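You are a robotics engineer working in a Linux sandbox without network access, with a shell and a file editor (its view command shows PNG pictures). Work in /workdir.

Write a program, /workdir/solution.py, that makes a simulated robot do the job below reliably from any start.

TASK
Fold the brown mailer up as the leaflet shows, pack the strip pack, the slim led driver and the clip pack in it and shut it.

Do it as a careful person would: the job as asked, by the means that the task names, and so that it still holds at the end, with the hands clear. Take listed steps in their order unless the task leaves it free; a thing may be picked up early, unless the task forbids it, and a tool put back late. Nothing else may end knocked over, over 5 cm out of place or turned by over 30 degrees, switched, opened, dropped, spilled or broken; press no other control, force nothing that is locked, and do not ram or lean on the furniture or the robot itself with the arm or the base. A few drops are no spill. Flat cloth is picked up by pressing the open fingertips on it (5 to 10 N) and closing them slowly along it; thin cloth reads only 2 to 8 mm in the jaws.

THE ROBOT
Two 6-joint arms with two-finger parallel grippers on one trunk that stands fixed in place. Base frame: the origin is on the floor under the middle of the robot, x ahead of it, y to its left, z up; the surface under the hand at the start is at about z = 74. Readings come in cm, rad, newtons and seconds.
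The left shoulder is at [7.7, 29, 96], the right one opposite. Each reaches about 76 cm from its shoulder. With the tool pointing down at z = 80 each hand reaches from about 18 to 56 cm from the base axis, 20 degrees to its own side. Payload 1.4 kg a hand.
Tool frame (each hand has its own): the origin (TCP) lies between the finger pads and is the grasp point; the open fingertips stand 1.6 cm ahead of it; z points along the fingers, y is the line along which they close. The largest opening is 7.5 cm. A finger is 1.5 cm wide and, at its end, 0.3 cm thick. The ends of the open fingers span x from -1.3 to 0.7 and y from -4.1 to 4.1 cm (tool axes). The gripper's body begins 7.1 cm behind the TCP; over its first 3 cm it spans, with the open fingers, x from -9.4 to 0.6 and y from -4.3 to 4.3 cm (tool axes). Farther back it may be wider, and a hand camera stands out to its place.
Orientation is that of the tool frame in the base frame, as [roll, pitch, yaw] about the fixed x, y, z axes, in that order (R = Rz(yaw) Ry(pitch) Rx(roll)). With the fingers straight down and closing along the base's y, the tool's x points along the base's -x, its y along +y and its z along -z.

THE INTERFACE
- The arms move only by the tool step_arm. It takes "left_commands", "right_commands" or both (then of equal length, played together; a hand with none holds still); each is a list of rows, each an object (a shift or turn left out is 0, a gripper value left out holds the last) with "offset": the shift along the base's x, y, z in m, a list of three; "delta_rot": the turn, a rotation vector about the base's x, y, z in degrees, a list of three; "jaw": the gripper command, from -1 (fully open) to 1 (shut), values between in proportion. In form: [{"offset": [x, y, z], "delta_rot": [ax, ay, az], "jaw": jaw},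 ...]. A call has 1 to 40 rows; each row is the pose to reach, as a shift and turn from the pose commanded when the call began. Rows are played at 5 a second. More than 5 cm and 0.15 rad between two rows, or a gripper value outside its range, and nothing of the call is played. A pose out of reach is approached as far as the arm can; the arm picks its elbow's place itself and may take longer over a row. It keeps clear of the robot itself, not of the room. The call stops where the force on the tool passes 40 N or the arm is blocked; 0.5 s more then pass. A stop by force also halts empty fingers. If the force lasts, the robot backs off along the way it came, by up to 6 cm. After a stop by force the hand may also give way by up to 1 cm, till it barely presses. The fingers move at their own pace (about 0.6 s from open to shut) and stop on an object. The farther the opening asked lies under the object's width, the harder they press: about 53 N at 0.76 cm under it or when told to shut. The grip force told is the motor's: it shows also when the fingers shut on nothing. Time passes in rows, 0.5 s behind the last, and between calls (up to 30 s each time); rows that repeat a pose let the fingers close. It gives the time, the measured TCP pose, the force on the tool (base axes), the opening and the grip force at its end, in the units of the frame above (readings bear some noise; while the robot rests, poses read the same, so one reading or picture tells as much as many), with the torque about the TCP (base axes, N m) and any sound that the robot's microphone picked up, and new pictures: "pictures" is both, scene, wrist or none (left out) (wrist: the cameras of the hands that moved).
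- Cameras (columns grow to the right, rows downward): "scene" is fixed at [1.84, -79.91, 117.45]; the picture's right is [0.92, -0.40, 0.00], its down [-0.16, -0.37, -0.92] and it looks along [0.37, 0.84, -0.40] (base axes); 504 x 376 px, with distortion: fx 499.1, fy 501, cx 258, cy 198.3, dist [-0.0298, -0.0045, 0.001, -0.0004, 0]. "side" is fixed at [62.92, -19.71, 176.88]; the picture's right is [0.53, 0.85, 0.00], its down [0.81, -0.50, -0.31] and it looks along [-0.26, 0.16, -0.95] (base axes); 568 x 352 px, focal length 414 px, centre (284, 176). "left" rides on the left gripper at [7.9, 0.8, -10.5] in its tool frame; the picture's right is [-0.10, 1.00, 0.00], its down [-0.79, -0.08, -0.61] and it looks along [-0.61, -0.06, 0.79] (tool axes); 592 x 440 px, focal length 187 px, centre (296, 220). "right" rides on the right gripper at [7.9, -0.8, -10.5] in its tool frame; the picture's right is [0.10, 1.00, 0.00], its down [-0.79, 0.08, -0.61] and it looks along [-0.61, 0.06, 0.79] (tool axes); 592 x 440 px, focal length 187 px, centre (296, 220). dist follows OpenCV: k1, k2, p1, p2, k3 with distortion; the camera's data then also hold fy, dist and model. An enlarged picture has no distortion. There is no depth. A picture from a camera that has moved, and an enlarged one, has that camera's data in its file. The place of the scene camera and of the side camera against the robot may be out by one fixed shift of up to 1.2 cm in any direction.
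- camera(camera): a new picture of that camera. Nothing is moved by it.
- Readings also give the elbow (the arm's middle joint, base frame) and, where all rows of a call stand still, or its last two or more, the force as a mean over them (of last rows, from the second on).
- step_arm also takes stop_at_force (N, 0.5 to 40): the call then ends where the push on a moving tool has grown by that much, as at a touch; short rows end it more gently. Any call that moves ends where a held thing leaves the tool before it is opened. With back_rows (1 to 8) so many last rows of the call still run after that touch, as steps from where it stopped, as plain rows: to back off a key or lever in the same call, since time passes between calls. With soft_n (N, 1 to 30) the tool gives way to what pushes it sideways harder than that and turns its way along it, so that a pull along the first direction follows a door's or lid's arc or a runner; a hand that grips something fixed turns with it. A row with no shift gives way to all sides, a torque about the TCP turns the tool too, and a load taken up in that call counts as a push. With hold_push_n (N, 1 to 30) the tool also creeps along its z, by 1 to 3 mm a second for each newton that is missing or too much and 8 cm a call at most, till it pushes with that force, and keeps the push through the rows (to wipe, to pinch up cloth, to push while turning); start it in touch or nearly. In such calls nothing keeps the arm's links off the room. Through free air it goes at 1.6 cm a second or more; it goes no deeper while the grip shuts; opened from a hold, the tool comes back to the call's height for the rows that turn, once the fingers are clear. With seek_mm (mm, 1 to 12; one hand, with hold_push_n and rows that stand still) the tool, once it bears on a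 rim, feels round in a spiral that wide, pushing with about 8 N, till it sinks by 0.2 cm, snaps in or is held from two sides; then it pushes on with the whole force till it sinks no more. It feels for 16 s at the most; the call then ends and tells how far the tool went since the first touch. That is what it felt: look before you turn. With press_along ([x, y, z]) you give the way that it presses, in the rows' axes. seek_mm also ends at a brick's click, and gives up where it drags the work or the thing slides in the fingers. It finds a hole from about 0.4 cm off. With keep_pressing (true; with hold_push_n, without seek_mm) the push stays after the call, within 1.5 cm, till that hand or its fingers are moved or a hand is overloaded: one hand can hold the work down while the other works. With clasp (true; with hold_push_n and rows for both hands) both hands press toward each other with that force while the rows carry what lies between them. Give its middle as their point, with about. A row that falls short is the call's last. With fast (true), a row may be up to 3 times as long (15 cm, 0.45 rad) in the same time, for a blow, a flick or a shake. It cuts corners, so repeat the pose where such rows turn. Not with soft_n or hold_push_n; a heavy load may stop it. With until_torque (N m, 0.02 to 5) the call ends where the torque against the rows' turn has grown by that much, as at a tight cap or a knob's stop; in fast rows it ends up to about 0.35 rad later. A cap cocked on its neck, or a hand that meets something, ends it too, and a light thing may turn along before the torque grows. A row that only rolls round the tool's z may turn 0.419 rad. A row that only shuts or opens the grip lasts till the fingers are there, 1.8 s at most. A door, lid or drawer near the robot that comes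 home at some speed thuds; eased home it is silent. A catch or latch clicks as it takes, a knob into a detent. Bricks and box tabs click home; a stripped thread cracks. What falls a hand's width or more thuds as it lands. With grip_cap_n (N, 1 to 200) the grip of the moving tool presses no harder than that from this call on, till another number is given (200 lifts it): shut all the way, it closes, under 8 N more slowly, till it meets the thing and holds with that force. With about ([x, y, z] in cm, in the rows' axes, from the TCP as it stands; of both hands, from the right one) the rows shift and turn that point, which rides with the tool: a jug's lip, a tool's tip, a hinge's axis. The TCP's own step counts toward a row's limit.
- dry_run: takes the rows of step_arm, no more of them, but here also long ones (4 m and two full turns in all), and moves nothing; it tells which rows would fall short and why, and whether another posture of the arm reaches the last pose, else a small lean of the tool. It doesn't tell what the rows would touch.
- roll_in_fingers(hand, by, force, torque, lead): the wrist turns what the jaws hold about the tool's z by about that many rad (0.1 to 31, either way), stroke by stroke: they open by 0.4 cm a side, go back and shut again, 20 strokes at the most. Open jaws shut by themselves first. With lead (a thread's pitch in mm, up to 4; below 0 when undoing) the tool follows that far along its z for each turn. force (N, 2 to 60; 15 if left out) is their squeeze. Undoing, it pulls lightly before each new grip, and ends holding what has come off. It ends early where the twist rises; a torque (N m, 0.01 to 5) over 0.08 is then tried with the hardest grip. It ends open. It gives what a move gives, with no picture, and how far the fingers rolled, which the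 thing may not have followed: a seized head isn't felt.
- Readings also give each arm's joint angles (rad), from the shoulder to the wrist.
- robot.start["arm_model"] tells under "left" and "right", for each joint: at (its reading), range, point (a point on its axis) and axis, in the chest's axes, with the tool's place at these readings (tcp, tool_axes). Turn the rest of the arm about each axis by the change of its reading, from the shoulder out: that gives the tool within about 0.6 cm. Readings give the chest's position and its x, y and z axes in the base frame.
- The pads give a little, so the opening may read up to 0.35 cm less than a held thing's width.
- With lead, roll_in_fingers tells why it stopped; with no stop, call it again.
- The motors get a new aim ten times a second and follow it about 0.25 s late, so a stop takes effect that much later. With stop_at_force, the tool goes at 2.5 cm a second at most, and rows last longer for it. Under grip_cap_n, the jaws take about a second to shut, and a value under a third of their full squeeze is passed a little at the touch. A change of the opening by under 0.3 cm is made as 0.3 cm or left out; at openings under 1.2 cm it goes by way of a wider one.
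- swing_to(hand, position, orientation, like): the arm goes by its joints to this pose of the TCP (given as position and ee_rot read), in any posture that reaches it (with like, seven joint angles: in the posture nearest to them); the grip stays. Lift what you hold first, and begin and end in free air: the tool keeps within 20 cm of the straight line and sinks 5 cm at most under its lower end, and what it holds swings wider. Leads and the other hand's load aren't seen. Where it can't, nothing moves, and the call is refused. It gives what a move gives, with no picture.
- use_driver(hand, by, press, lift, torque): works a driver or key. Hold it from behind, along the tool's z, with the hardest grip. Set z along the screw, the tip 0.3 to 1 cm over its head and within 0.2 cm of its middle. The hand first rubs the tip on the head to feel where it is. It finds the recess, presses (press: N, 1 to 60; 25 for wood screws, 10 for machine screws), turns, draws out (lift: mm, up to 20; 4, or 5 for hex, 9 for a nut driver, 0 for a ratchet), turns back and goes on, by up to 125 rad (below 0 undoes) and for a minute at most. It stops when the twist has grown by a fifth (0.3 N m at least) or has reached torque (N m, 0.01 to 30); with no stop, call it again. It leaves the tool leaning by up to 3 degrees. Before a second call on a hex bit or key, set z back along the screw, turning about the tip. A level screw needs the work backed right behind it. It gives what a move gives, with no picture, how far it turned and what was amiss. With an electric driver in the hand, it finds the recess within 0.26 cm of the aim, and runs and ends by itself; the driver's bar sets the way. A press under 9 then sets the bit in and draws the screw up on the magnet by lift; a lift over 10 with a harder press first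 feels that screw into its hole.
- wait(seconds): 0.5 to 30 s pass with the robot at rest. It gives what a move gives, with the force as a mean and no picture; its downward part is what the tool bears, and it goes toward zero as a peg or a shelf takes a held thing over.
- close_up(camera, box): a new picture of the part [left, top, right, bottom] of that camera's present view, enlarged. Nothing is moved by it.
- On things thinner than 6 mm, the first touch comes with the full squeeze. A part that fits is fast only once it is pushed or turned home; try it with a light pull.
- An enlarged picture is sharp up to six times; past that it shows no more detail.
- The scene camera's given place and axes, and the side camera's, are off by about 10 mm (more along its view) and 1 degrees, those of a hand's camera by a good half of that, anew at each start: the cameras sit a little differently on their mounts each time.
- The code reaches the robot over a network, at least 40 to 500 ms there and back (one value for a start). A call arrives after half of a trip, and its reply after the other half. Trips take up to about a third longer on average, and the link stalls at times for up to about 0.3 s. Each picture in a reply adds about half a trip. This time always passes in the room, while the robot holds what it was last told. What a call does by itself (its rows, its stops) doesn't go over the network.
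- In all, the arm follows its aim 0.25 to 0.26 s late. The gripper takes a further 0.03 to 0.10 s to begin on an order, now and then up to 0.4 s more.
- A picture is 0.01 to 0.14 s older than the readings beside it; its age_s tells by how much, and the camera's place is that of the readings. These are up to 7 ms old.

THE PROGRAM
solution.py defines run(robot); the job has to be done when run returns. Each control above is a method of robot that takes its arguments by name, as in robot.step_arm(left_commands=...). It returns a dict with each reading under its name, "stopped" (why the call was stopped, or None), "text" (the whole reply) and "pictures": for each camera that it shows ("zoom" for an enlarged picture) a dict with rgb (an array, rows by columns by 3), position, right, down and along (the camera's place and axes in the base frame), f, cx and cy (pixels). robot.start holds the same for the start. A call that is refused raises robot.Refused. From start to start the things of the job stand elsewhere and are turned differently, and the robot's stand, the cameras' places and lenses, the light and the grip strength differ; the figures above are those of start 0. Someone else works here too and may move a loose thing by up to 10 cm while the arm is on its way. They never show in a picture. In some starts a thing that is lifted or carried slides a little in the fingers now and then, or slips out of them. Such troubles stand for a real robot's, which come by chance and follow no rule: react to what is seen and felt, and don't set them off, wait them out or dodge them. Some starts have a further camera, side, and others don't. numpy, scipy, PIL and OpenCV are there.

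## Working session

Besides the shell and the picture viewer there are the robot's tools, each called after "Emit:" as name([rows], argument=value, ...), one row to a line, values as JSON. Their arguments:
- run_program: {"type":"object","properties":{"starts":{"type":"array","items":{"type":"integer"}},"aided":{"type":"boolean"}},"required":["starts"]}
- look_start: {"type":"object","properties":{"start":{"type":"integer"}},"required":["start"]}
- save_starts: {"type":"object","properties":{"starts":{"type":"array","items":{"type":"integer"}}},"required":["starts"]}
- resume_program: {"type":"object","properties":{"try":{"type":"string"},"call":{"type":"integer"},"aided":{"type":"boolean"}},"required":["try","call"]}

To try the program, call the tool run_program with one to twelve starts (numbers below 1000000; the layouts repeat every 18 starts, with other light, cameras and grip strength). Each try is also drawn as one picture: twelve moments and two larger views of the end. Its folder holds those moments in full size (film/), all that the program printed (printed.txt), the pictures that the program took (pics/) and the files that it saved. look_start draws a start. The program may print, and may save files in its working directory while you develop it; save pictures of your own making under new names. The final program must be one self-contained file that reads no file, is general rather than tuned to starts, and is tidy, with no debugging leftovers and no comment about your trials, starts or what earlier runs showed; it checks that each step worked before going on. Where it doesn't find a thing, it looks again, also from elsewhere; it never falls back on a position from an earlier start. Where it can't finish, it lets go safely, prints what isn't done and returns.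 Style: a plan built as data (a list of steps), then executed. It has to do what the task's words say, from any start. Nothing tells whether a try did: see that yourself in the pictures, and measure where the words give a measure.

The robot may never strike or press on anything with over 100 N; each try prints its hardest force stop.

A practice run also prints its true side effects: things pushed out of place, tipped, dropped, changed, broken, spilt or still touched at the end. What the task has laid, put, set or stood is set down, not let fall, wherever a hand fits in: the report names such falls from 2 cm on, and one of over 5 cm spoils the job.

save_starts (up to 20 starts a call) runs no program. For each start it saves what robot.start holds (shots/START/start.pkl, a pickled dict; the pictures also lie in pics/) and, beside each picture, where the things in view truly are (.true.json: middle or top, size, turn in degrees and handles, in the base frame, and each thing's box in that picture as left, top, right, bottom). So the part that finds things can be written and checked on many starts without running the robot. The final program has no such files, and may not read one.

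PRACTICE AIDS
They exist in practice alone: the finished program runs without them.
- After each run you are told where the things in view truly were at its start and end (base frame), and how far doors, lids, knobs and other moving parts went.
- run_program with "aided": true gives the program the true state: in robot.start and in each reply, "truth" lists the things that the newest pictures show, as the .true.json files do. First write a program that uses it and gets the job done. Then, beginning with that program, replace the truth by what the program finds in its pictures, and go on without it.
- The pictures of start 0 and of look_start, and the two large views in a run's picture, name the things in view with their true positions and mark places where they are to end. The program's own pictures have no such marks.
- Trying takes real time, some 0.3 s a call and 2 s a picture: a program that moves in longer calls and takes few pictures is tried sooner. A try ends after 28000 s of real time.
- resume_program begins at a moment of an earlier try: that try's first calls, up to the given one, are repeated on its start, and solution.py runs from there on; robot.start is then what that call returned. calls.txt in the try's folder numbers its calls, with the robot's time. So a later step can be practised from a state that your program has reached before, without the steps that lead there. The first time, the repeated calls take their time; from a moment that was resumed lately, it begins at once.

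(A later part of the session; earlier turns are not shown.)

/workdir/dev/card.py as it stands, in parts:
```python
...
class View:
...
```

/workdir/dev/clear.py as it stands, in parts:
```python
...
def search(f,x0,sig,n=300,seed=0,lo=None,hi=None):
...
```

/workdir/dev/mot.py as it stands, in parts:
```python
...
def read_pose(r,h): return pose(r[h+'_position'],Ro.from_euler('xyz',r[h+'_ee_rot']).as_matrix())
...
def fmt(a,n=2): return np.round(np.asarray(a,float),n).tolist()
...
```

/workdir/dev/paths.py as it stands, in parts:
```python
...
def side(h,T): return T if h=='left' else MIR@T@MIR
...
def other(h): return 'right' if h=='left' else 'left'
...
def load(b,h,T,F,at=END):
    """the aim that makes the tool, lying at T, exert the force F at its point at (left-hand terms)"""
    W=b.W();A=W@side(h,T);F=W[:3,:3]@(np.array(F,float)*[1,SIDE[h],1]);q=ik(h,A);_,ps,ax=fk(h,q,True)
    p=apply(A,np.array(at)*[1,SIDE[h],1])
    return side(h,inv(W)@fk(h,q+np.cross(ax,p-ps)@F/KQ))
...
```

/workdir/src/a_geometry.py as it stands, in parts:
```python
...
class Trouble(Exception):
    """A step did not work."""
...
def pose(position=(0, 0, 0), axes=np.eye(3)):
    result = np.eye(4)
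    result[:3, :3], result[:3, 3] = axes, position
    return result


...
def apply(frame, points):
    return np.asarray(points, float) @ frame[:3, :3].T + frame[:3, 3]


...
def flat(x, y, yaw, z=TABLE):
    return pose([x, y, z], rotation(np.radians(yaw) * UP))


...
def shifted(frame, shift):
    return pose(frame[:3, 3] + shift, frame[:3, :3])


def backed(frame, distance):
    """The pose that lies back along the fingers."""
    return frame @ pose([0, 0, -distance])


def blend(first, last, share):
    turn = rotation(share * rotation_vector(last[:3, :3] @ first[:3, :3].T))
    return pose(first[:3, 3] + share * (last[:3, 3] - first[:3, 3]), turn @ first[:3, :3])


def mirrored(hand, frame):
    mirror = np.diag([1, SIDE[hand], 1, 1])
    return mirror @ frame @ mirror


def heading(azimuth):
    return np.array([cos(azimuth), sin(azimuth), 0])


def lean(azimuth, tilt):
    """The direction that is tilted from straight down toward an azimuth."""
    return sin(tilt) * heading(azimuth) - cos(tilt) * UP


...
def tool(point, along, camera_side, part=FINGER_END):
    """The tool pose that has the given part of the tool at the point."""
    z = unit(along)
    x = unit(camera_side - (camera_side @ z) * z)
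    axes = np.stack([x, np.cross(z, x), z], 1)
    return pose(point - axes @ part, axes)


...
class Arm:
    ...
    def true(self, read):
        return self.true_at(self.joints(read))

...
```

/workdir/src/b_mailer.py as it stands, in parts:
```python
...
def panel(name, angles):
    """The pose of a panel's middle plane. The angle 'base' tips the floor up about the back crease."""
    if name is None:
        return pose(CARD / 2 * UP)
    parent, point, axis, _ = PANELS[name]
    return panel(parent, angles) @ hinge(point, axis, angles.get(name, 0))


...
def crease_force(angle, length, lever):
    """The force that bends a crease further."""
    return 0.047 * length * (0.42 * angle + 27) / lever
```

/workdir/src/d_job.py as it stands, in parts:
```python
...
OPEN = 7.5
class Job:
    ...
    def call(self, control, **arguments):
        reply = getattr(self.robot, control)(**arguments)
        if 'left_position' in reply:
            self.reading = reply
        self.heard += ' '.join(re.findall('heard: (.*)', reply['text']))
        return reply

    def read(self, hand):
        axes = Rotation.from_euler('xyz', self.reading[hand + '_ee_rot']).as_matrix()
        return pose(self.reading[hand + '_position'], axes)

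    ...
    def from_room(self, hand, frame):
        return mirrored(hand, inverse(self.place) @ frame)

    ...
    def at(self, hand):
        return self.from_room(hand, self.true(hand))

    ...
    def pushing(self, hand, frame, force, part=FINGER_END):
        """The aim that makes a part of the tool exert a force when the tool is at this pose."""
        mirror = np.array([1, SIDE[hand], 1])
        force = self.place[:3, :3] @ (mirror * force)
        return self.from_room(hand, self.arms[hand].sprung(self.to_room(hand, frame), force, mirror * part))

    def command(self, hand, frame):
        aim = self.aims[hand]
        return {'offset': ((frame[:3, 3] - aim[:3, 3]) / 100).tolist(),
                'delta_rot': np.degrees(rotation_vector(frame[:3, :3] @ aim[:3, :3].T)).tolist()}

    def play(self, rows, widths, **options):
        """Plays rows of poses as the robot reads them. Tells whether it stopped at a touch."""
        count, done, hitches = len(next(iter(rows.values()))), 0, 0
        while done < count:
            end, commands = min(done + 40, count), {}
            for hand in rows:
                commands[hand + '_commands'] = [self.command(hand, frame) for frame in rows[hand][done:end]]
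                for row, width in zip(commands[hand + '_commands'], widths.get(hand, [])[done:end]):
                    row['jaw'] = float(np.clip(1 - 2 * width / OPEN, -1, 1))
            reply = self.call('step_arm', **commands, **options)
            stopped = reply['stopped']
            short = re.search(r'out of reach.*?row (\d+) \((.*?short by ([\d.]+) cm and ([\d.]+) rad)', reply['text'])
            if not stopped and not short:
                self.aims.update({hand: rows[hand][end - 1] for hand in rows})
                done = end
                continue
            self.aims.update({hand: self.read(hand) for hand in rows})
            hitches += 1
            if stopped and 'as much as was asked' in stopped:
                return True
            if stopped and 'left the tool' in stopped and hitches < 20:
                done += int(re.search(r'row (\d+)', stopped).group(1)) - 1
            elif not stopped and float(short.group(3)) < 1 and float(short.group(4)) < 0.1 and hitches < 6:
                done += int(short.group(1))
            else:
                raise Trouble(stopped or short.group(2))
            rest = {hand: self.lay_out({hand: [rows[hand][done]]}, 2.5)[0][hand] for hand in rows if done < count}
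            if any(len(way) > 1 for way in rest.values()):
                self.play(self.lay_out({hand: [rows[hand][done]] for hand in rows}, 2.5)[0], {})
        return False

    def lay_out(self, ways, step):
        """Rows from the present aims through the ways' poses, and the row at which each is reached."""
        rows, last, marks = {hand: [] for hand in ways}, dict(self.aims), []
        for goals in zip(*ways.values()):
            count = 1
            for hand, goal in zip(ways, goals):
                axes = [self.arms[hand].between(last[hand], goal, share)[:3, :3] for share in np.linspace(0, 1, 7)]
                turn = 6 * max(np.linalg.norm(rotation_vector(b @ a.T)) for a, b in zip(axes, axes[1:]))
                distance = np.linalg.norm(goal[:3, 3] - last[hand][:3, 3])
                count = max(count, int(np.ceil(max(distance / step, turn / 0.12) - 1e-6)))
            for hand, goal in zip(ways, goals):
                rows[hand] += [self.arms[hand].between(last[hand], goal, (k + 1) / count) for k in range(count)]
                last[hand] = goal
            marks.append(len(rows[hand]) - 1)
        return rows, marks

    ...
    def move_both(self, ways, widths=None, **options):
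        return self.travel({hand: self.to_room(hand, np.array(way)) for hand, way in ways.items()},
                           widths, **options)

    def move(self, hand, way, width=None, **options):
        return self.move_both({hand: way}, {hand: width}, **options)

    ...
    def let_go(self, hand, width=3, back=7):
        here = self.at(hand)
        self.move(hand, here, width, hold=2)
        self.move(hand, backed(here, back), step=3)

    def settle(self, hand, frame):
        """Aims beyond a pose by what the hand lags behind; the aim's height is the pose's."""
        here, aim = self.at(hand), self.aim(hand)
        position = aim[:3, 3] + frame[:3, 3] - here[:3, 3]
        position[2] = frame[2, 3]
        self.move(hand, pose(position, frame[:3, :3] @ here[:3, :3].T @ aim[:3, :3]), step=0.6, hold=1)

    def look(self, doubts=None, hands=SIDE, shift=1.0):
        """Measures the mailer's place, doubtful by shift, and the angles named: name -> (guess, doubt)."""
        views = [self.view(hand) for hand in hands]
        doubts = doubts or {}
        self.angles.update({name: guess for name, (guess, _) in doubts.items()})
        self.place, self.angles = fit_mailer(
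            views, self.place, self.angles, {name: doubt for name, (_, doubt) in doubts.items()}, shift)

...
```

```bash
cd /workdir/src && python3 - <<'E'
s=open('d_job.py').read()
a=s.index("    def play(self");b=s.index("    def lay_out")
s=s[:a]+'''    def play(self, rows, widths, **options):
        """Plays rows of poses as the robot reads them. Tells whether it stopped at a touch."""
        hitches = 0
        while any(rows.values()):
            commands = {}
            for hand, way in rows.items():
                commands[hand + '_commands'] = [self.command(hand, frame) for frame in way[:40]]
                for row, width in zip(commands[hand + '_commands'], widths.get(hand, [])):
                    row['jaw'] = float(np.clip(1 - 2 * width / OPEN, -1, 1))
            reply = self.call('step_arm', **commands, **options)
            stopped = reply['stopped'] or ''
            short = re.search(r'out of reach.*?row (\\d+) \\((.*?short by ([\\d.]+) cm and ([\\d.]+) rad)', reply['text'])
            hitches += bool(stopped or short)
            self.aims.update({hand: self.read(hand) if stopped or short else way[:40][-1]
                              for hand, way in rows.items()})
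            if not stopped and not short:
                done = 40
            elif 'as much as was asked' in stopped:
                return True
            elif 'left the tool' in stopped and hitches < 20:
                done = int(re.search(r'row (\\d+)', stopped).group(1)) - 1
            elif not stopped and float(short.group(3)) < 1 and float(short.group(4)) < 0.1 and hitches < 8:
                done = int(short.group(1))
            else:
                raise Trouble(stopped or short.group(2))
            bridge, _ = self.lay_out({hand: way[done:done + 1] for hand, way in rows.items()}, 4)
            widths = {hand: [*np.repeat(way[done:done + 1], len(bridge[hand])), *way[done + 1:]]
                      for hand, way in widths.items()}
            rows = {hand: bridge[hand] + way[done + 1:] for hand, way in rows.items()}
        return False

'''+s[b:]
open('d_job.py','w').write(s)
E
cat > e_poses.py <<'E'
# ----------------------------------------------------------------------- poses of the hands

LOOKOUT = tool([-7, 15, 21], lean(-62, 38), -U)


def finger(which, width):
    """The end of one finger, on the side of the tool's y that is given by the sign."""
    return np.array([0.08, which * width / 2, 1.6])


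def ear_panel(wall, wall_angle, ear_angle):
    return panel(f'left {wall} ear', {wall: wall_angle, f'left {wall} ear': ear_angle})


def holder(height):
    """Shut fingers that hold the flat blank down."""
    return tool([6, 3, height], lean(-50, 18), V)


def on_ear(ear, reach, tilt, under=0.0):
    """The lower of two slightly open fingers at the back ear of the flat blank."""
    point = apply(ear_panel('back', 0, ear), [9.3, EAR_V + reach, -under])
    return tool(point, lean(-90, tilt), -U, finger(1, 2))


def low_grip(wall, ear, slant=22):
    """A grip on a back ear that is possible while its wall is low."""
    return ear_panel('back', wall, ear) @ tool([9, EAR_V + 2.1, 0], heading(-90 - slant), -U)


def high_grip(wall, ear):
    """A grip on a back ear that is possible once its wall is steep."""
    return ear_panel('back', wall, ear) @ tool([9.6, EAR_V + 2.1, 0], heading(-136), U)


def clamp(wall=90):
    """A grip on the front wall over its top edge."""
    return panel('front', {'front': wall}) @ tool([-10.1, 6, 0], heading(-33), V, TCP)


def scoop(wall, u, height, width):
    """The clamp's attitude, with its lower fingertip at a given place."""
    axes = clamp(wall)[:3, :3]
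    return pose([u, 5.2, height] - axes @ finger(-np.sign(axes[2, 1]), width), axes)


# By the ear's angle: azimuth and tilt of the fingers, azimuth of the camera, height on the wall.
EAR_SWEEP = {'back': {-30: (-90, 38, 200, 2.4), 20: (-90, 38, 215, 2.2), 60: (-88, 36, 242, 1.6),
                      100: (-65, 33, 250, 1.4), 135: (-54, 35, 258, 1.4), 165: (-41, 41, 258, 1.4)},
             'front': {-30: (-70, 34, 240, 2.2), 20: (-70, 34, 240, 2.0), 60: (-80, 32, 250, 1.6),
                       100: (-86, 27, 255, 1.4), 135: (-92, 27, 255, 1.4), 165: (-100, 25, 255, 1.4)}}


def ear_sweep(wall, wall_angle, ear):
    """Shut fingers behind an ear, and the way they push it."""
    table = EAR_SWEEP[wall]
    azimuth, tilt, camera, height = (np.interp(ear, list(table), column) for column in zip(*table.values()))
    frame = ear_panel(wall, wall_angle, ear)
    point = apply(frame, [(BASE_U + height) * (1 if wall == 'back' else -1), EAR_V + 4.5, -0.35])
    return tool(point, lean(azimuth, tilt), heading(camera)), frame[:3, 2]


def behind_lid(wall):
    """Shut fingers behind the upper corner of the lid, which stands in line with the back wall."""
    return tool(apply(panel('lid', {'back': wall}), [23.2, 7.2, -0.14]), lean(-82, 62), -U, (0.7, 0, 1.6))


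BOTH_EARS = tool([1, EAR_V, 1.2], lean(0, 35), -U)


def astride(height):
    """The fingers on either side of a side wall."""
    return tool([-1, 9.5, height], lean(0, 26), -U)


def side_tool(point, tilt, part):
    """The fingers close along v and are tilted inward."""
    return tool(point, cos(26) * lean(-90, tilt) + sin(26) * U, -U, part)


def roller(outer, fold, tilt, width):
    """One finger on the inner wall, which is folded so far from the outer one; and the way it pushes."""
    frame = panel('left inner', {'left outer': outer, 'left top': fold / 2, 'left inner': fold / 2})
    return side_tool(apply(frame, [-1.5, INNER_V + 4, -0.2]), tilt, (0.3, -width / 2 - 0.05, 1.6)), frame[:3, 2]


def roller_span(fold):
    """The tilt and width that put the roller's other finger on the upright outer wall."""
    tilt = min(50, 90 - fold / 2)
    inner = apply(roller(90, fold, tilt, 0)[0], (0.3, -0.05, 1.6))
    return tilt, min(7.4, (10.05 - inner[1]) / cos(tilt))


def squeezer(tilt, width, height):
    """The outer finger low on the outer wall."""
    return side_tool([-1.5, 10.02, height], tilt, (0.3, width / 2, 1.6))


def lid_grip(back):
    """A grip on the upright lid and its flat wing."""
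    return tool(apply(panel('lid', {'back': back}), [LID_U + 8, 6.7, 0]), lean(-90, 52), UP)


def wing_roller(back, wing, gap):
    """One finger on the wing, the other a gap behind the lid: pose, width and the way it pushes."""
    angles = {'back': back, 'left wing': wing}
    frame = panel('left wing', angles)
    point = apply(frame, [LID_U + 6.3, WING_V + 4.5, -CARD / 2 - 0.22 * max(0, cos(wing))])
    rear = apply(panel('lid', angles), [LID_U + 6.3, 0, -CARD / 2])[0] + gap
    width = max(0, rear - point[0])
    return tool(point + width / 2 * U, lean(-90, 52), UP), width, frame[:3, 2]


def tuck_sweep(back, tuck):
    """Shut fingers behind the tuck flap of the upright lid, and the way they push it."""
    frame = panel('tuck', {'back': back, 'tuck': tuck})
    part = (np.interp(tuck, [60, 120], [0.65, 0.1]), 0, 1.6)
    return tool(apply(frame, [TUCK_U + 4.6, 3, -CARD / 2]), lean(-75, 45), -U, part), frame[:3, 2]


def cross_tool(point, tilt, slant, part):
    """The fingers close along u; they are tilted toward the lid and slanted inward."""
    return tool(point, cos(slant) * lean(0, tilt) - sin(slant) * V, V, part)


def lid_cup(lid, tuck, tilt, slack):
    """One finger on the tuck flap, the other on the lid or some slack off it: pose and width."""
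    angles = {'back': 90, 'lid': lid, 'tuck': tuck}
    point, top = apply(panel('tuck', angles), [TUCK_U + 4, -3, -CARD / 2]), panel('lid', angles)
    width = (apply(top, [LID_U, 0, -CARD / 2]) - point) @ top[:3, 2] / (lean(0, tilt + 90) @ top[:3, 2]) + slack
    return cross_tool(point, tilt, np.interp(lid, [0, 40], [45, 22]), finger(-1, width)), width


def lid_press(lid, tilt, width):
    """The rear finger on the lid."""
    point = apply(panel('lid', {'back': 90, 'lid': lid}), [LID_U + 7.5, -3, -CARD / 2])
    return cross_tool(point, tilt, 22, finger(1, width))


def backstop(gap):
    """Shut fingers behind the back wall."""
    return tool([6.04 + gap, 1.5, 4], lean(-90, 62), -U, (0.65, 0, 1.6))


E
cat > f_fold.py <<'E'
# ----------------------------------------------------------------------- folding the walls

def require(condition, trouble):
    if not condition:
        raise Trouble(trouble)


def carried(job, hand, goal, frame, share=1.0):
    """Where a pose gets to when the mailer is moved that share of the way to a goal in the room."""
    return job.from_room(hand, blend(job.place, goal, share) @ mirrored(hand, frame))


def first_grip(job):
    """The hand that reaches its back ear best, and how far it can slant its grip."""
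    def reach(hand, slant):
        return job.margin(hand, [on_ear(0, 7, 50), low_grip(0, 45, slant), low_grip(45, 42, slant)])

    choices = [(slant, reach(hand, slant), hand) for hand in SIDE for slant in (22, 10, 0)]
    slant, margin, hand = max(choices, key=lambda choice: (choice[1] > 0.15, choice))
    require(margin > 0, 'no hand reaches a back ear')
    return hand, slant


def pry_ear(job, hand, force):
    """Lifts a flat ear by pushing a fingertip against its cut edge and raising it."""
    def on_edge(ear, push, lift, reach=5.56):
        frame = ear_panel('back', 0, ear)
        return job.pushing(hand, on_ear(ear, reach, 50 - max(0, ear - 20)),
                           lift * max(ear, 0) * frame[:3, 2] - push * frame[:3, 1], finger(1, 2))

    job.move(hand, [shifted(on_ear(0, 6.4, 50), height * UP) for height in (3, 0.7, -0.2)], 2, step=1.5)
    job.move(hand, [shifted(on_ear(0, 5.26, 50), -0.15 * UP), on_edge(-6, force, 0)], step=0.3)
    job.move(hand, [on_edge(ear, force, 0.07) for ear in range(0, 46, 5)], step=0.4)
    job.move(hand, [on_edge(30, 0, 0), on_edge(25, 0, 0, 7.1), on_ear(25, 9, 45)], step=0.6)


def take_back_ear(job, hand, slant):
    helper, ear = OTHER[hand], hand + ' back ear'
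    job.move_both({hand: on_ear(35, 10, 45), helper: holder(10)}, {hand: 2, helper: 0}, step=4)
    job.look({ear: (job.angles[ear], 5)}, shift=2)
    job.move(helper, [holder(1.5), holder(0.6), holder(-0.8)], step=1.2)
    for force in (9, 11, 13, 15):
        if job.angles[ear] < 10:
            pry_ear(job, hand, force)
            job.look({ear: (12, 10)})
        if job.angles[ear] >= 10:
            job.move(hand, [on_ear(angle, reach, 45, 0.14) for angle, reach in (
                (20, 7.5), (6, 6.8), (7, 4.8), (25, 4.6), (43, 4.4), (43, 2.4))], 2, step=1)
            job.move(hand, low_grip(0, 45, slant), 1.2)
            if job.grip(hand, low_grip(0, 45, slant)):
                job.move(helper, [holder(0.8), holder(12)], step=3)
                return
            job.let_go(hand, 2)
            job.look({ear: (12, 10)})
    raise Trouble('the back ear could not be lifted')


def bring_blank_near(job):
    """Draws the blank to where a hand can take a back ear with the slant that it needs."""
    hand, slant = first_grip(job)
    if slant < 22:
        take_back_ear(job, hand, slant)
        goal = flat(37, 3 * SIDE[hand], 14 * SIDE[hand])
        job.move(hand, [carried(job, hand, goal, low_grip(4, 45, slant), share) for share in (0, 0.5, 1)], step=1.5)
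        job.place = goal
        job.move(hand, low_grip(0, 33, slant), step=1)
        job.let_go(hand, 2.5)
        job.look({hand + ' back ear': (20, 10)}, shift=2)


def raise_back_wall(job):
    """One hand raises the wall by its ear, then both take the ears from above."""
    hand, slant = first_grip(job)
    helper, goal = OTHER[hand], flat(38, 0, 0)
    take_back_ear(job, hand, slant)
    job.move(helper, tool([-2, 20, 16], lean(-50, 18), V), 3, step=4)
    job.move(hand, [carried(job, hand, goal, low_grip(wall, 42), share) for wall, share in (
        (15, 0), (30, 0), (45, 0.1), (55, 0.4), (65, 0.7), (73, 1))], step=1.3, hold=1)
    job.place = goal
    job.move(helper, [holder(12) @ pose(), backed(high_grip(70, 0), 8)][1:], step=4)
    for _ in range(3):
        job.look({'back': (71, 5), 'base': (0, 2), hand + ' back ear': (40, 5)}, shift=1.5)
        wall = job.angles['back'] - job.angles['base']
        job.move(helper, [backed(high_grip(wall, 0), 4), high_grip(wall, 0)], 3, step=1.5)
        if job.grip(helper, high_grip(wall, 0)):
            break
        job.let_go(helper)
    require(job.width(helper) < 1, 'the raised back wall could not be taken over')
    job.move(hand, low_grip(wall, 35), 3, hold=3)
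    job.move(hand, backed(low_grip(wall, 30), 7), step=2)
    job.move(helper, high_grip(92, 0), step=1, hold=1)
    for _ in range(3):
        job.move(hand, backed(high_grip(90, 15), 8), 4, step=2)
        job.look({'back': (89, 4), 'base': (1, 2), hand + ' back ear': (20, 8)})
        ear = job.angles[hand + ' back ear']
        job.move(hand, [backed(high_grip(90, ear - 3), 2), high_grip(90, ear - 6)], step=2)
        if job.grip(hand, high_grip(90, 5)):
            return
        job.let_go(hand, 4)
    raise Trouble('the second back ear could not be taken')


def crease_back_wall(job):
    """Bends the wall far over, so that it will stand upright by itself."""
    def bend(stages, **options):
        job.move_both({hand: [job.pushing(hand, high_grip(wall, ear), force * panel('back', {'back': wall})[:3, 2], TCP)
                              for wall, ear, force in stages] for hand in SIDE}, step=1, **options)

    goal = flat(46.5, 0, 0)
    job.move_both({hand: carried(job, hand, goal, high_grip(92, 0)) for hand in SIDE}, step=1.5, hold=1)
    job.place = goal
    job.look({'back': (90, 4), 'base': (1, 2), 'left back ear': (0, 4), 'right back ear': (0, 4)})
    bend([(110, -15, 4), (130, -40, 5), (150, -62, 7), (164, -80, 11)], hold=12)
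    bend([(150, -62, 3), (130, -40, 2), (110, -15, 1), (92, 0, 0), (90, 12, 0)], hold=1)
    require(all(0.1 < job.width(hand) < 0.8 for hand in SIDE), 'a back ear slipped out')


def raise_front_wall(job):
    """The right hand tips the blank back, the left one takes the front wall from below."""
    goal = flat(44.5, -1.5, -8)
    job.move_both({hand: carried(job, hand, goal, high_grip(88, 4)) for hand in SIDE}, step=1.5, hold=1)
    job.place = goal
    job.let_go('left', 3, 4.5)
    job.move('right', [high_grip(75, 2), high_grip(63, 0)], step=1, hold=1)
    job.move('left', tool([-2, 20, 17], lean(-80, 30), -U), 5, step=4)
    for _ in range(3):
        job.move('left', shifted(scoop(56, -13, 8, 5), 3 * V), 5, step=4)
        job.look({'base': (10, 5), 'back': (74, 5), 'front': (job.angles['front'], 8), 'left back ear': (-4, 6)})
        job.move('left', [scoop(56, -13.8, 4, 5), scoop(55, -13.4, 0.8, 5), scoop(50, -10, 0.7, 5)], step=1.2)
        job.move('left', [scoop(50, -9.6, 2.5, 5), scoop(50, -9.6, 2.5, 2.5), scoop(50, -8.4, 2.9, 0.3)],
                 [5, 2.5, 0], step=0.4, hold=3)
        if 0.1 < job.width('left') < 1.2:
            break
        job.let_go('left', 5)
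    require(job.width('left') < 1.2, 'the front wall could not be taken')
    job.move('right', high_grip(63, 0), 3, hold=2)
    job.move('right', [backed(high_grip(63, 0), 5), shifted(backed(high_grip(63, 0), 5), [-3, 3, 6])], step=2)
    job.move('left', [shifted(clamp(wall), UP) for wall in (60, 75, 94)], step=1.2, hold=1)
    require(0.1 < job.width('left') < 0.8, 'the front wall slipped out')
    job.move('left', shifted(clamp(94), -2 * UP), step=0.25, stop_at_force=7)
    job.move('right', LOOKOUT, 0, step=4)
    job.look({'base': (0, 1), 'front': (90, 4), 'back': (78, 8), 'right back ear': (-4, 6)}, shift=1.5)


def centre_mailer(job):
    """The hand on the front wall brings the mailer to where both hands can work on it."""
    goal, start = flat(40, 0, 0), job.aim('left')
    end = carried(job, 'left', goal, start)
    job.move('left', [shifted(start, 0.4 * UP), shifted(end, 0.4 * UP), end], step=1.5, hold=1)
    job.place = goal
    job.look({'base': (0, 1), 'front': (90, 3), 'back': (job.angles['back'], 3)}, shift=1.5)
    upright = clamp()
    upright[2, 3] = job.at('left')[2, 3] - 0.2
    job.settle('left', upright)
    job.look({'base': (0, 1), 'front': (90, 2), 'back': (job.angles['back'], 2)})


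def fold_ear(job, hand, wall):
    """Sweeps an ear far round, so that it springs back to square."""
    def sweep(ear):
        return ear_sweep(wall, job.angles[wall], ear)[0]

    def push(ear):
        frame, way = ear_sweep(wall, job.angles[wall], ear)
        return job.pushing(hand, frame, max(0, 0.8 + 0.024 * ear) * way)

    first = min(job.angles[f'{hand} {wall} ear'], 40)
    start = sweep(first - 18)
    job.move(hand, [shifted(start, [0, 7, 6]), shifted(start, [0, 3, 0.5])], 0, step=3)
    job.move(hand, [start] + [push(ear) for ear in (*np.arange(first, 100, 15), *np.linspace(110, 165, 5))],
             step=1.2, hold=2)
    job.move(hand, [sweep(ear) for ear in (140, 115, 90, 65)] + [shifted(sweep(65), [0, 3, 6])], step=2)


def fold_ears(job, hand):
    todo = ['back', 'front']
    for _ in range(3):
        for wall in todo:
            fold_ear(job, hand, wall)
        job.move(hand, LOOKOUT, step=4)
        job.look({'back': (job.angles['back'], 8), 'front': (90, 2),
                  f'{hand} back ear': (88, 30), f'{hand} front ear': (88, 30)})
        todo = [wall for wall in ('back', 'front') if job.angles[f'{hand} {wall} ear'] < 70]
        if not todo:
            return
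    raise Trouble(f'a {hand} ear did not fold')


def change_hands(job, hand):
    """A hand takes the front wall over from the other."""
    for _ in range(3):
        job.move(hand, backed(clamp(), 7), 4, step=3)
        job.move(hand, clamp(), step=1.5)
        if job.grip(hand, clamp()):
            break
        job.let_go(hand, 4)
    require(job.width(hand) < 0.8, 'the front wall could not be taken over')
    job.let_go(OTHER[hand])
    job.settle(hand, shifted(clamp(), -0.3 * UP))
    job.move(OTHER[hand], LOOKOUT, 0, step=4)
    job.look({'front': (90, 2), 'back': (job.angles['back'], 3)})


def hold_both_walls(job, hand):
    """Sets the back wall upright; then one grip on the overlapping ears holds both walls."""
    aim = 87
    for _ in range(4):
        if job.angles['back'] > 85:
            break
        start = behind_lid(job.angles['back'] - 8)
        job.move(hand, [shifted(backed(start, 7), [-5, 2, 1]), backed(start, 5), start], 0, step=3)
        job.move(hand, [behind_lid(80), behind_lid(aim)], step=1.2, hold=1)
        job.move(hand, [behind_lid(83), behind_lid(81), backed(behind_lid(81), 7)], step=2)
        job.move(hand, LOOKOUT, step=4)
        job.look({'back': (87, 4), 'front': (90, 2)})
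        aim += min(88 - job.angles['back'], 6)
    for _ in range(3):
        job.move(hand, [shifted(BOTH_EARS, [-3, 7, 9]), shifted(BOTH_EARS, 7 * UP)], 3.5, step=3)
        job.move(hand, BOTH_EARS, step=1.5, hold=1)
        if job.grip(hand, BOTH_EARS):
            job.let_go(OTHER[hand])
            return
        job.let_go(hand, 3.5)
    raise Trouble('the ears could not be gripped')


def raise_side(job, hand):
    """The holding hand lifts the mailer a little, so that the fingers get under the flat side."""
    def under(v, height):
        return side_tool([-2.5, v, height], 50, FINGER_END)

    helper = OTHER[hand]
    held = job.aim(helper)
    job.move_both({helper: shifted(held, 2.5 * UP), hand: under(27, 6)}, {hand: 0}, step=3)
    job.move(hand, [under(26, 0.9), under(22, 0.9)], step=1.3)
    job.move_both({helper: held, hand: roller(18, 0, 50, 0)[0]}, step=1)
    job.move(hand, [rolling(job, hand, outer, 0, 50, 0, 1.2 + outer / 60) for outer in (30, 45)], step=1.5)


def rolling(job, hand, outer, fold, tilt, width, force):
    frame, way = roller(outer, fold, tilt, width)
    return job.pushing(hand, frame, force * way, (0.3, -width / 2, 1.6))


def roll_side(job, hand):
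    """Stands the outer wall up, and rolls the inner one over the ears and down."""
    job.move(hand, [rolling(job, hand, outer, 0, 50, 0, 1.2 + outer / 60) for outer in (60, 75, 90)], 0,
             step=1.5, hold=1)
    stages = [(20, 50, 2, 3.5), (40, 50, 4.4, 4)]
    stages += [(fold, roller_span(fold)[0], roller_span(fold)[1] + 0.4, 3) for fold in (60, 75, 90)]
    job.move(hand, [rolling(job, hand, 90, *stage) for stage in stages], [stage[2] for stage in stages],
             step=1, hold=1)
    folds = (105, 120, 135)
    job.move(hand, [roller(90, fold, *roller_span(fold))[0] for fold in folds],
             [roller_span(fold)[1] for fold in folds], step=0.6, hold=2)
    job.move(hand, [squeezer(15, 4.6, 1.6), squeezer(8, 4.2, 1)], [4.6, 4.2], step=0.5)
    job.move(hand, [squeezer(2 * (width - 1), width, 1) for width in (3, 2, 0.9)], [3, 2, 0.9], step=0.3)


def seat_side(job, hand):
    """Squeezes the inner wall against the outer one and presses its tabs into their slots."""
    def on_top(height):
        return tool([-0.5, 9.3, height], lean(0, 20), -U)

    job.move(hand, squeezer(0, 0.9, 1), 0, hold=1)
    doubled = 0.6 < job.width(hand) < 1.3
    job.move(hand, squeezer(0, 0.9, 1), 3)
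    job.move(hand, astride(9), step=3)
    job.move(hand, on_top(8.5), 0, hold=2)
    job.move(hand, [on_top(7.3), on_top(5.9)], step=0.4, hold=2)
    job.move(hand, on_top(9))
    return doubled


def lock_side(job, hand):
    job.move(hand, LOOKOUT, 0, step=4)
    job.look({'back': (job.angles['back'], 2), 'front': (90, 2)})
    raise_side(job, hand)
    job.look({hand + ' outer': (42, 8), hand + ' top': (0, 4)})
    job.heard = ''
    roll_side(job, hand)
    seat_side(job, hand)
    job.angles.update({hand + ' outer': 90, hand + ' top': 90, hand + ' inner': 90})


def hold_locked_side(job, hand):
    job.move(hand, astride(9), 3, hold=1)
    job.move(hand, astride(3))
    require(job.grip(hand, astride(3), 0.6, 1.3), 'the locked side could not be gripped')
    job.let_go(OTHER[hand])


def let_go_of_box(job, hand):
    job.let_go(hand, 3, 8)
    job.move_both(dict.fromkeys(SIDE, LOOKOUT), step=4)
    job.look({'back': (90, 2), 'front': (90, 2)})


E
cat > h_shut.py <<'E'
# -------------------------------------------------------------------------- shutting the lid

def hold_lid(job, hand):
    job.move_both(dict.fromkeys(SIDE, LOOKOUT), step=4)
    for _ in range(3):
        job.look({'back': (job.angles['back'], 2), 'lid': (0, 2)})
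        grip = lid_grip(job.angles['back'])
        job.move(hand, [shifted(backed(grip, 10), [-8, 3, 2]), backed(grip, 10)], 5, step=3)
        job.move(hand, grip, step=1.5)
        if job.grip(hand, grip):
            return
        job.let_go(hand, 5, 10)
    raise Trouble('the lid could not be gripped')


def fold_tuck(job, hand):
    def sweep(tuck):
        return tuck_sweep(job.angles['back'], tuck)[0]

    def push(tuck):
        frame, way = tuck_sweep(job.angles['back'], tuck)
        return job.pushing(hand, frame, 0.7 * crease_force(tuck, 16.6, 460) * 100 * way)

    for _ in range(3):
        start = sweep(-20)
        job.move(hand, [shifted(start, [-2, 9, 3]), shifted(start, [0, 5, 3]), start], 0, step=3)
        job.move(hand, [push(tuck) for tuck in (0, 20, 40, 60, 80, 100, 115)], step=1, hold=1)
        job.move(hand, [sweep(100), sweep(75), sweep(45), shifted(sweep(40), [-2, 6, 5])], step=1.5)
        job.move(hand, LOOKOUT, step=4)
        job.look({'back': (job.angles['back'], 2), 'tuck': (55, 25)})
        if job.angles['tuck'] > 40:
            return
    raise Trouble('the tuck flap did not fold')


def fold_wing(job, hand):
    """Rolls a wing right over onto the lid, and ends with both squeezed together."""
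    def push(wing, gap):
        frame, width, way = wing_roller(job.angles['back'], wing, gap)
        force = 0.7 * crease_force(wing, 10.5, 450) * 100 * way
        return job.pushing(hand, frame, force * [wing <= 90, 1, 1]), width

    start = wing_roller(job.angles['back'], -18, 0.5)[0]
    job.move(hand, [shifted(start, [-2, 7, 5]), shifted(start, [0, 4, 2]), start], 0, step=3)
    for stages in ([(0, 0.6), (20, 0.6), (45, 0.6), (60, 0.6), (75, 0.6), (90, 0.6)],
                   [(105, 0.4), (120, 0.2), (135, 0.1), (150, 0), (168, 0)]):
        job.move(hand, *zip(*(push(*stage) for stage in stages)), step=0.8, hold=1)
    require(job.grip(hand, wing_roller(job.angles['back'], 170, 0)[0], 0.35, 1.3), f'the {hand} wing did not fold')
    job.angles[hand + ' wing'] = 172


def leave_wing(job, hand):
    way, widths, _ = zip(*(wing_roller(job.angles['back'], wing, gap) for wing, gap in (
        (165, 0.2), (150, 0.2), (125, 0.4), (100, 0.6), (70, 0.8))))
    job.move(hand, [*way, shifted(way[-1], [0, 5, 3])], [*widths, widths[-1]], step=1.5)
    job.angles[hand + ' wing'] = 97


def fold_wings(job, hand):
    """The hand begins while the other holds the lid; then its own grip holds the lid in turn."""
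    fold_wing(job, hand)
    job.let_go(OTHER[hand], 4, 9)
    fold_wing(job, OTHER[hand])
    leave_wing(job, hand)
    leave_wing(job, OTHER[hand])
    job.move_both(dict.fromkeys(SIDE, LOOKOUT), step=4)
    job.look({'back': (90, 2), 'lid': (0, 3), 'tuck': (job.angles['tuck'], 5),
              'left wing': (97, 10), 'right wing': (97, 10)})


def shut_lid(job, hand):
    """The fingers cup lid and tuck flap and lead the flap in, while the other hand backs the box."""
    helper = OTHER[hand]
    job.move(helper, [shifted(backed(backstop(1.5), 9), [-6, 3, 8]), shifted(backed(backstop(1.5), 9), 2 * UP),
                      backstop(1.5), backstop(0.1)], 0)
    start, width = lid_cup(0, 40, 0, 2)
    job.move(hand, [shifted(start, [-3, 8, 1]), shifted(start, [-1, 3, 1]), start], width, step=3)
    job.move(hand, *zip(*(lid_cup(*stage) for stage in (
        (2, 58, 0, 2), (15, 64, 0, 1.6), (28, 76, 0, 1.2), (40, 88, 2, 0.5)))), step=0.8, hold=1)
    lag = {hand: np.zeros(3), helper: np.zeros(3)}
    for stage in ((45, 99, 9, 0), (50, 108, 17, 0), (54, 115, 23, 0), (60, 115, 27, 0), (66, 114, 30, 0)):
        cup, width = lid_cup(*stage)
        goals = {hand: cup, helper: backstop(0)}
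        job.move_both({name: shifted(goals[name], lag[name]) for name in SIDE}, {hand: width}, step=0.6, hold=1)
        for name in SIDE:
            lag[name] += 0.8 * (apply(goals[name], FINGER_END) - apply(job.at(name), FINGER_END))
            lag[name] = np.clip(lag[name], -0.6, 0.6)
    stages = ((70, 22, 5), (76, 8, 6.2), (83, 0, 7.4), (90, 0, 7.4), (96, 0, 7.4))
    job.move(hand, [shifted(lid_press(*stage), [-0.3, 0, -0.2]) for stage in stages],
             [stage[2] for stage in stages], step=0.5, hold=15)
    job.move(hand, shifted(lid_press(90, 0, 7.4), 6 * UP), step=1)
    job.move(helper, [backstop(1.5), shifted(backed(backstop(1.5), 9), 4 * UP)])
    job.move_both(dict.fromkeys(SIDE, LOOKOUT), step=4)
    job.look({'lid': (88, 25), 'tuck': (90, 20)})


E
sed -i 's/0.7 \* crease_force(tuck, 16.6, 460) \* 100 \* way/0.7 * crease_force(tuck, 16.6, 4.6) * way/; s/0.7 \* crease_force(wing, 10.5, 450) \* 100 \* way/0.7 * crease_force(wing, 10.5, 4.5) * way/' h_shut.py
sed -i 's/job.move(helper, \[holder(12) @ pose(), backed(high_grip(70, 0), 8)\]\[1:\], step=4)/job.move(helper, backed(high_grip(70, 0), 8), step=4)/' f_fold.py
cd /workdir; ls runs/007_start2/pics | head -30; python3 - <<'E'
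import pickle,numpy as np,cv2
ims=[]
for s in (0,3,7,11,14,16):
    st=pickle.load(open(f'shots/{s}/start.pkl','rb'))
    for h in('left','right'):
        im=st['pictures'][h]['rgb'][...,::-1].copy();im=cv2.resize(im,(414,308),interpolation=cv2.INTER_AREA);cv2.putText(im,str(s),(5,20),0,.7,(0,255,255),2);ims.append(im)
cv2.imwrite('tmp/a.png',np.vstack([np.hstack(ims[i:i+4]) for i in range(0,12,4)]))
E
```

```text
000_left.json
000_left.png
000_right.json
000_right.png
000_scene.json
000_scene.png
000_side.json
000_side.png
002_left.json
002_left.png
002_right.json
002_right.png
004_left.json
004_left.png
004_right.json
004_right.png
005_left.json
005_left.png
005_right.json
005_right.png
007_left.json
007_left.png
007_right.json
007_right.png
008_left.json
008_left.png
008_right.json
008_right.png
010_left.json
010_left.png
```

View /workdir/tmp/a.png

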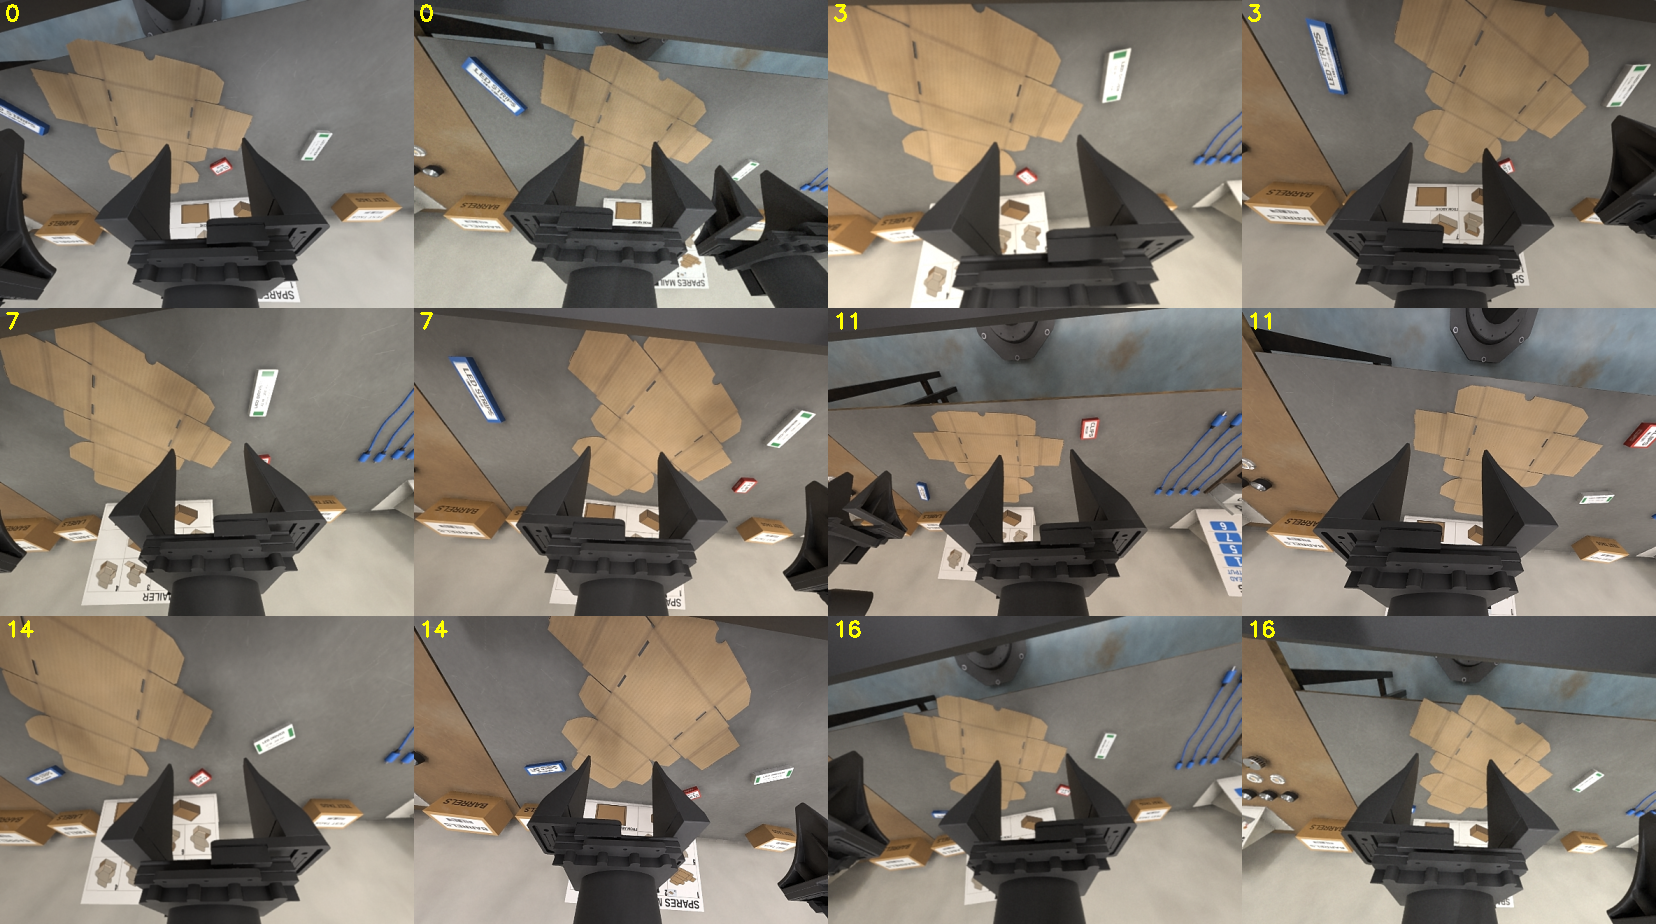

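```bash
cd /workdir && python3 - <<'E'
import sys;sys.path.insert(0,'dev')
from rig import *
for s in range(18):
    st=pickle.load(open(f'shots/{s}/start.pkl','rb'));o=[]
    for h in SIDE:
        v=View(st['pictures'][h]);X=inv(read_pose(st,h))@v.T
        o+=[fmt(X[:3,3],1),round(np.degrees(np.arctan2(-X[0,2],X[2,2]))),round(v.f[0]),v.rgb.shape[:2],v.dist.any()]
    print(s,o[:5],o[5:8],fmt(st['left_position'],0),fmt(st['right_position'],0),st['chest position'],list(st['pictures'])[3:])
E
```

```text
0 [[7.9, 0.8, -10.5], 38, 187, (440, 592), np.False_] [[8.0, -0.8, -10.5], 38, 187] [31.0, 12.0, 95.0] [26.0, -7.0, 97.0] [0.01, -0.0, 96.02] ['side']
1 [[7.9, 0.8, -10.5], 38, 187, (440, 592), np.False_] [[8.0, -0.7, -10.5], 38, 187] [27.0, 3.0, 95.0] [28.0, -18.0, 101.0] [0.0, 0.0, 95.99] ['side']
2 [[7.9, 0.8, -10.5], 38, 187, (440, 592), np.False_] [[8.0, -0.8, -10.5], 38, 187] [26.0, 59.0, 95.0] [27.0, -4.0, 95.0] [-0.01, 0.01, 95.99] ['side']
3 [[8.0, 0.8, -10.5], 38, 187, (440, 592), np.False_] [[8.0, -0.9, -10.6], 37, 187] [27.0, 0.0, 95.0] [32.0, -23.0, 99.0] [-0.0, 0.01, 96.01] ['side']
4 [[7.9, 0.8, -10.5], 38, 187, (440, 592), np.False_] [[7.9, -0.9, -10.5], 38, 187] [33.0, 22.0, 101.0] [32.0, -11.0, 99.0] [-0.01, 0.0, 96.01] ['side']
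5 [[7.9, 0.7, -10.5], 38, 187, (440, 592), np.False_] [[7.9, -0.9, -10.5], 38, 187] [25.0, 11.0, 102.0] [26.0, -9.0, 101.0] [-0.0, -0.01, 95.98] ['side']
6 [[7.9, 0.8, -10.5], 38, 187, (440, 592), np.False_] [[7.9, -0.7, -10.5], 38, 187] [32.0, 11.0, 95.0] [29.0, -17.0, 99.0] [0.0, 0.01, 95.99] ['side']
7 [[7.9, 0.7, -10.5], 38, 187, (440, 592), np.False_] [[8.0, -0.8, -10.5], 38, 187] [30.0, 26.0, 95.0] [27.0, -1.0, 95.0] [-0.0, 0.01, 96.01] ['side']
8 [[7.9, 0.8, -10.5], 38, 187, (440, 592), np.False_] [[8.0, -0.7, -10.5], 38, 187] [33.0, 21.0, 98.0] [27.0, -5.0, 95.0] [-0.01, 0.0, 96.01] ['side']
9 [[7.9, 0.8, -10.5], 38, 187, (440, 592), np.False_] [[7.9, -0.8, -10.5], 38, 187] [27.0, 0.0, 95.0] [30.0, -26.0, 95.0] [-0.0, 0.0, 96.02] ['side']
10 [[7.9, 0.8, -10.5], 38, 187, (440, 592), np.False_] [[7.7, -0.7, -10.3], 38, 187] [31.0, 25.0, 100.0] [26.0, -7.0, 100.0] [-0.01, 0.02, 95.99] ['side']
11 [[7.9, 0.8, -10.5], 38, 187, (440, 592), np.False_] [[7.9, -0.7, -10.5], 38, 187] [29.0, 16.0, 100.0] [36.0, -16.0, 95.0] [0.0, 0.01, 96.0] ['side']
12 [[7.9, 0.8, -10.5], 38, 187, (440, 592), np.False_] [[7.8, -0.7, -10.5], 38, 187] [34.0, 20.0, 95.0] [30.0, -14.0, 101.0] [0.0, 0.01, 96.01] ['side']
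13 [[7.9, 0.7, -10.5], 38, 187, (440, 592), np.False_] [[7.9, -0.8, -10.5], 38, 187] [20.0, 52.0, 99.0] [27.0, -4.0, 98.0] [0.01, 0.02, 95.99] ['side']
14 [[7.9, 0.7, -10.5], 38, 187, (440, 592), np.False_] [[7.9, -0.8, -10.5], 38, 187] [35.0, 18.0, 95.0] [31.0, -12.0, 95.0] [0.01, 0.0, 96.0] ['side']
15 [[7.9, 0.8, -10.5], 38, 187, (440, 592), np.False_] [[8.0, -0.7, -10.5], 38, 187] [31.0, 11.0, 95.0] [31.0, -13.0, 95.0] [0.0, 0.01, 96.02] ['side']
16 [[7.9, 0.7, -10.5], 38, 187, (440, 592), np.False_] [[7.9, -0.9, -10.5], 38, 187] [29.0, 16.0, 103.0] [26.0, -8.0, 99.0] [0.01, -0.01, 95.98] ['side']
17 [[7.9, 0.7, -10.5], 38, 187, (440, 592), np.False_] [[7.8, -0.9, -10.6], 38, 187] [31.0, 33.0, 101.0] [27.0, -2.0, 95.0] [-0.0, 0.01, 96.01] ['side']
```

```bash
cd /workdir && python3 - <<'E'
import sys;sys.path.insert(0,'dev')
from rig import *
import json
tiles=[]
for s in range(18):
    st=pickle.load(open(f'shots/{s}/start.pkl','rb'));o=[]
    for h in SIDE:
        v=View(st['pictures'][h]);T={t['name']:t for t in json.load(open(f'shots/{s}/pics/000_{h}.true.json'))['things']}
        top=(slice(0,200),slice(None));hue=v.hue[top];lum=v.lum[top];c=(hue>.35)&(lum>50);g=(np.abs(hue)<.25)&(lum>60)
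        o+=[round(float(np.median(hue[c])),2) if c.any() else None,round(float(np.median(hue[g])),2),round(float(np.median(lum[c]))) if c.any() else None,round(float(np.median(lum[g]))),round(float(np.percentile(v.lum[380:,250:340],[90])[0]))]
        for n in('strip pack','slim led driver','clip pack'):
            if n in T and s in(0,3,4,6,7,9,11,14) and (h=='right')==(n=='strip pack'):
                l,t,r,b=T[n]['box'];cx,cy=int((l+r)/2),int((t+b)/2);im=cv2.copyMakeBorder(v.rgb[...,::-1],60,60,60,60,0)[cy+10:cy+110,cx+10:cx+110]
                tiles.append(cv2.resize(im,(200,200),interpolation=cv2.INTER_CUBIC))
    print(s,o)
tiles+=[tiles[0]*0]*(-len(tiles)%8)
cv2.imwrite('tmp/a.png',np.vstack([np.hstack(tiles[i:i+8]) for i in range(0,len(tiles),8)]))
E
```

```text
0 [0.37, 0.01, 121, 113, 53, 0.38, 0.0, 133, 110, 65]
1 [0.44, 0.06, 115, 99, 49, 0.42, 0.05, 114, 103, 50]
2 [0.42, 0.09, 110, 112, 54, 0.39, 0.03, 137, 96, 55]
3 [0.47, 0.12, 150, 130, 74, 0.45, 0.09, 111, 100, 58]
4 [0.46, 0.1, 128, 122, 54, 0.44, 0.08, 112, 96, 51]
5 [0.38, -0.04, 150, 106, 59, 0.38, -0.05, 123, 108, 66]
6 [0.41, 0.05, 131, 124, 56, 0.42, 0.05, 129, 106, 51]
7 [0.44, 0.08, 131, 126, 61, 0.46, 0.1, 138, 98, 62]
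8 [0.46, 0.11, 136, 122, 58, 0.41, 0.05, 136, 108, 69]
9 [0.39, 0.02, 127, 90, 57, 0.38, 0.02, 123, 103, 47]
10 [0.42, 0.01, 139, 116, 50, 0.42, -0.03, 118, 92, 46]Traceback (most recent call last):
  File "<stdin>", line 13, in <module>
KeyError: 'box'
```

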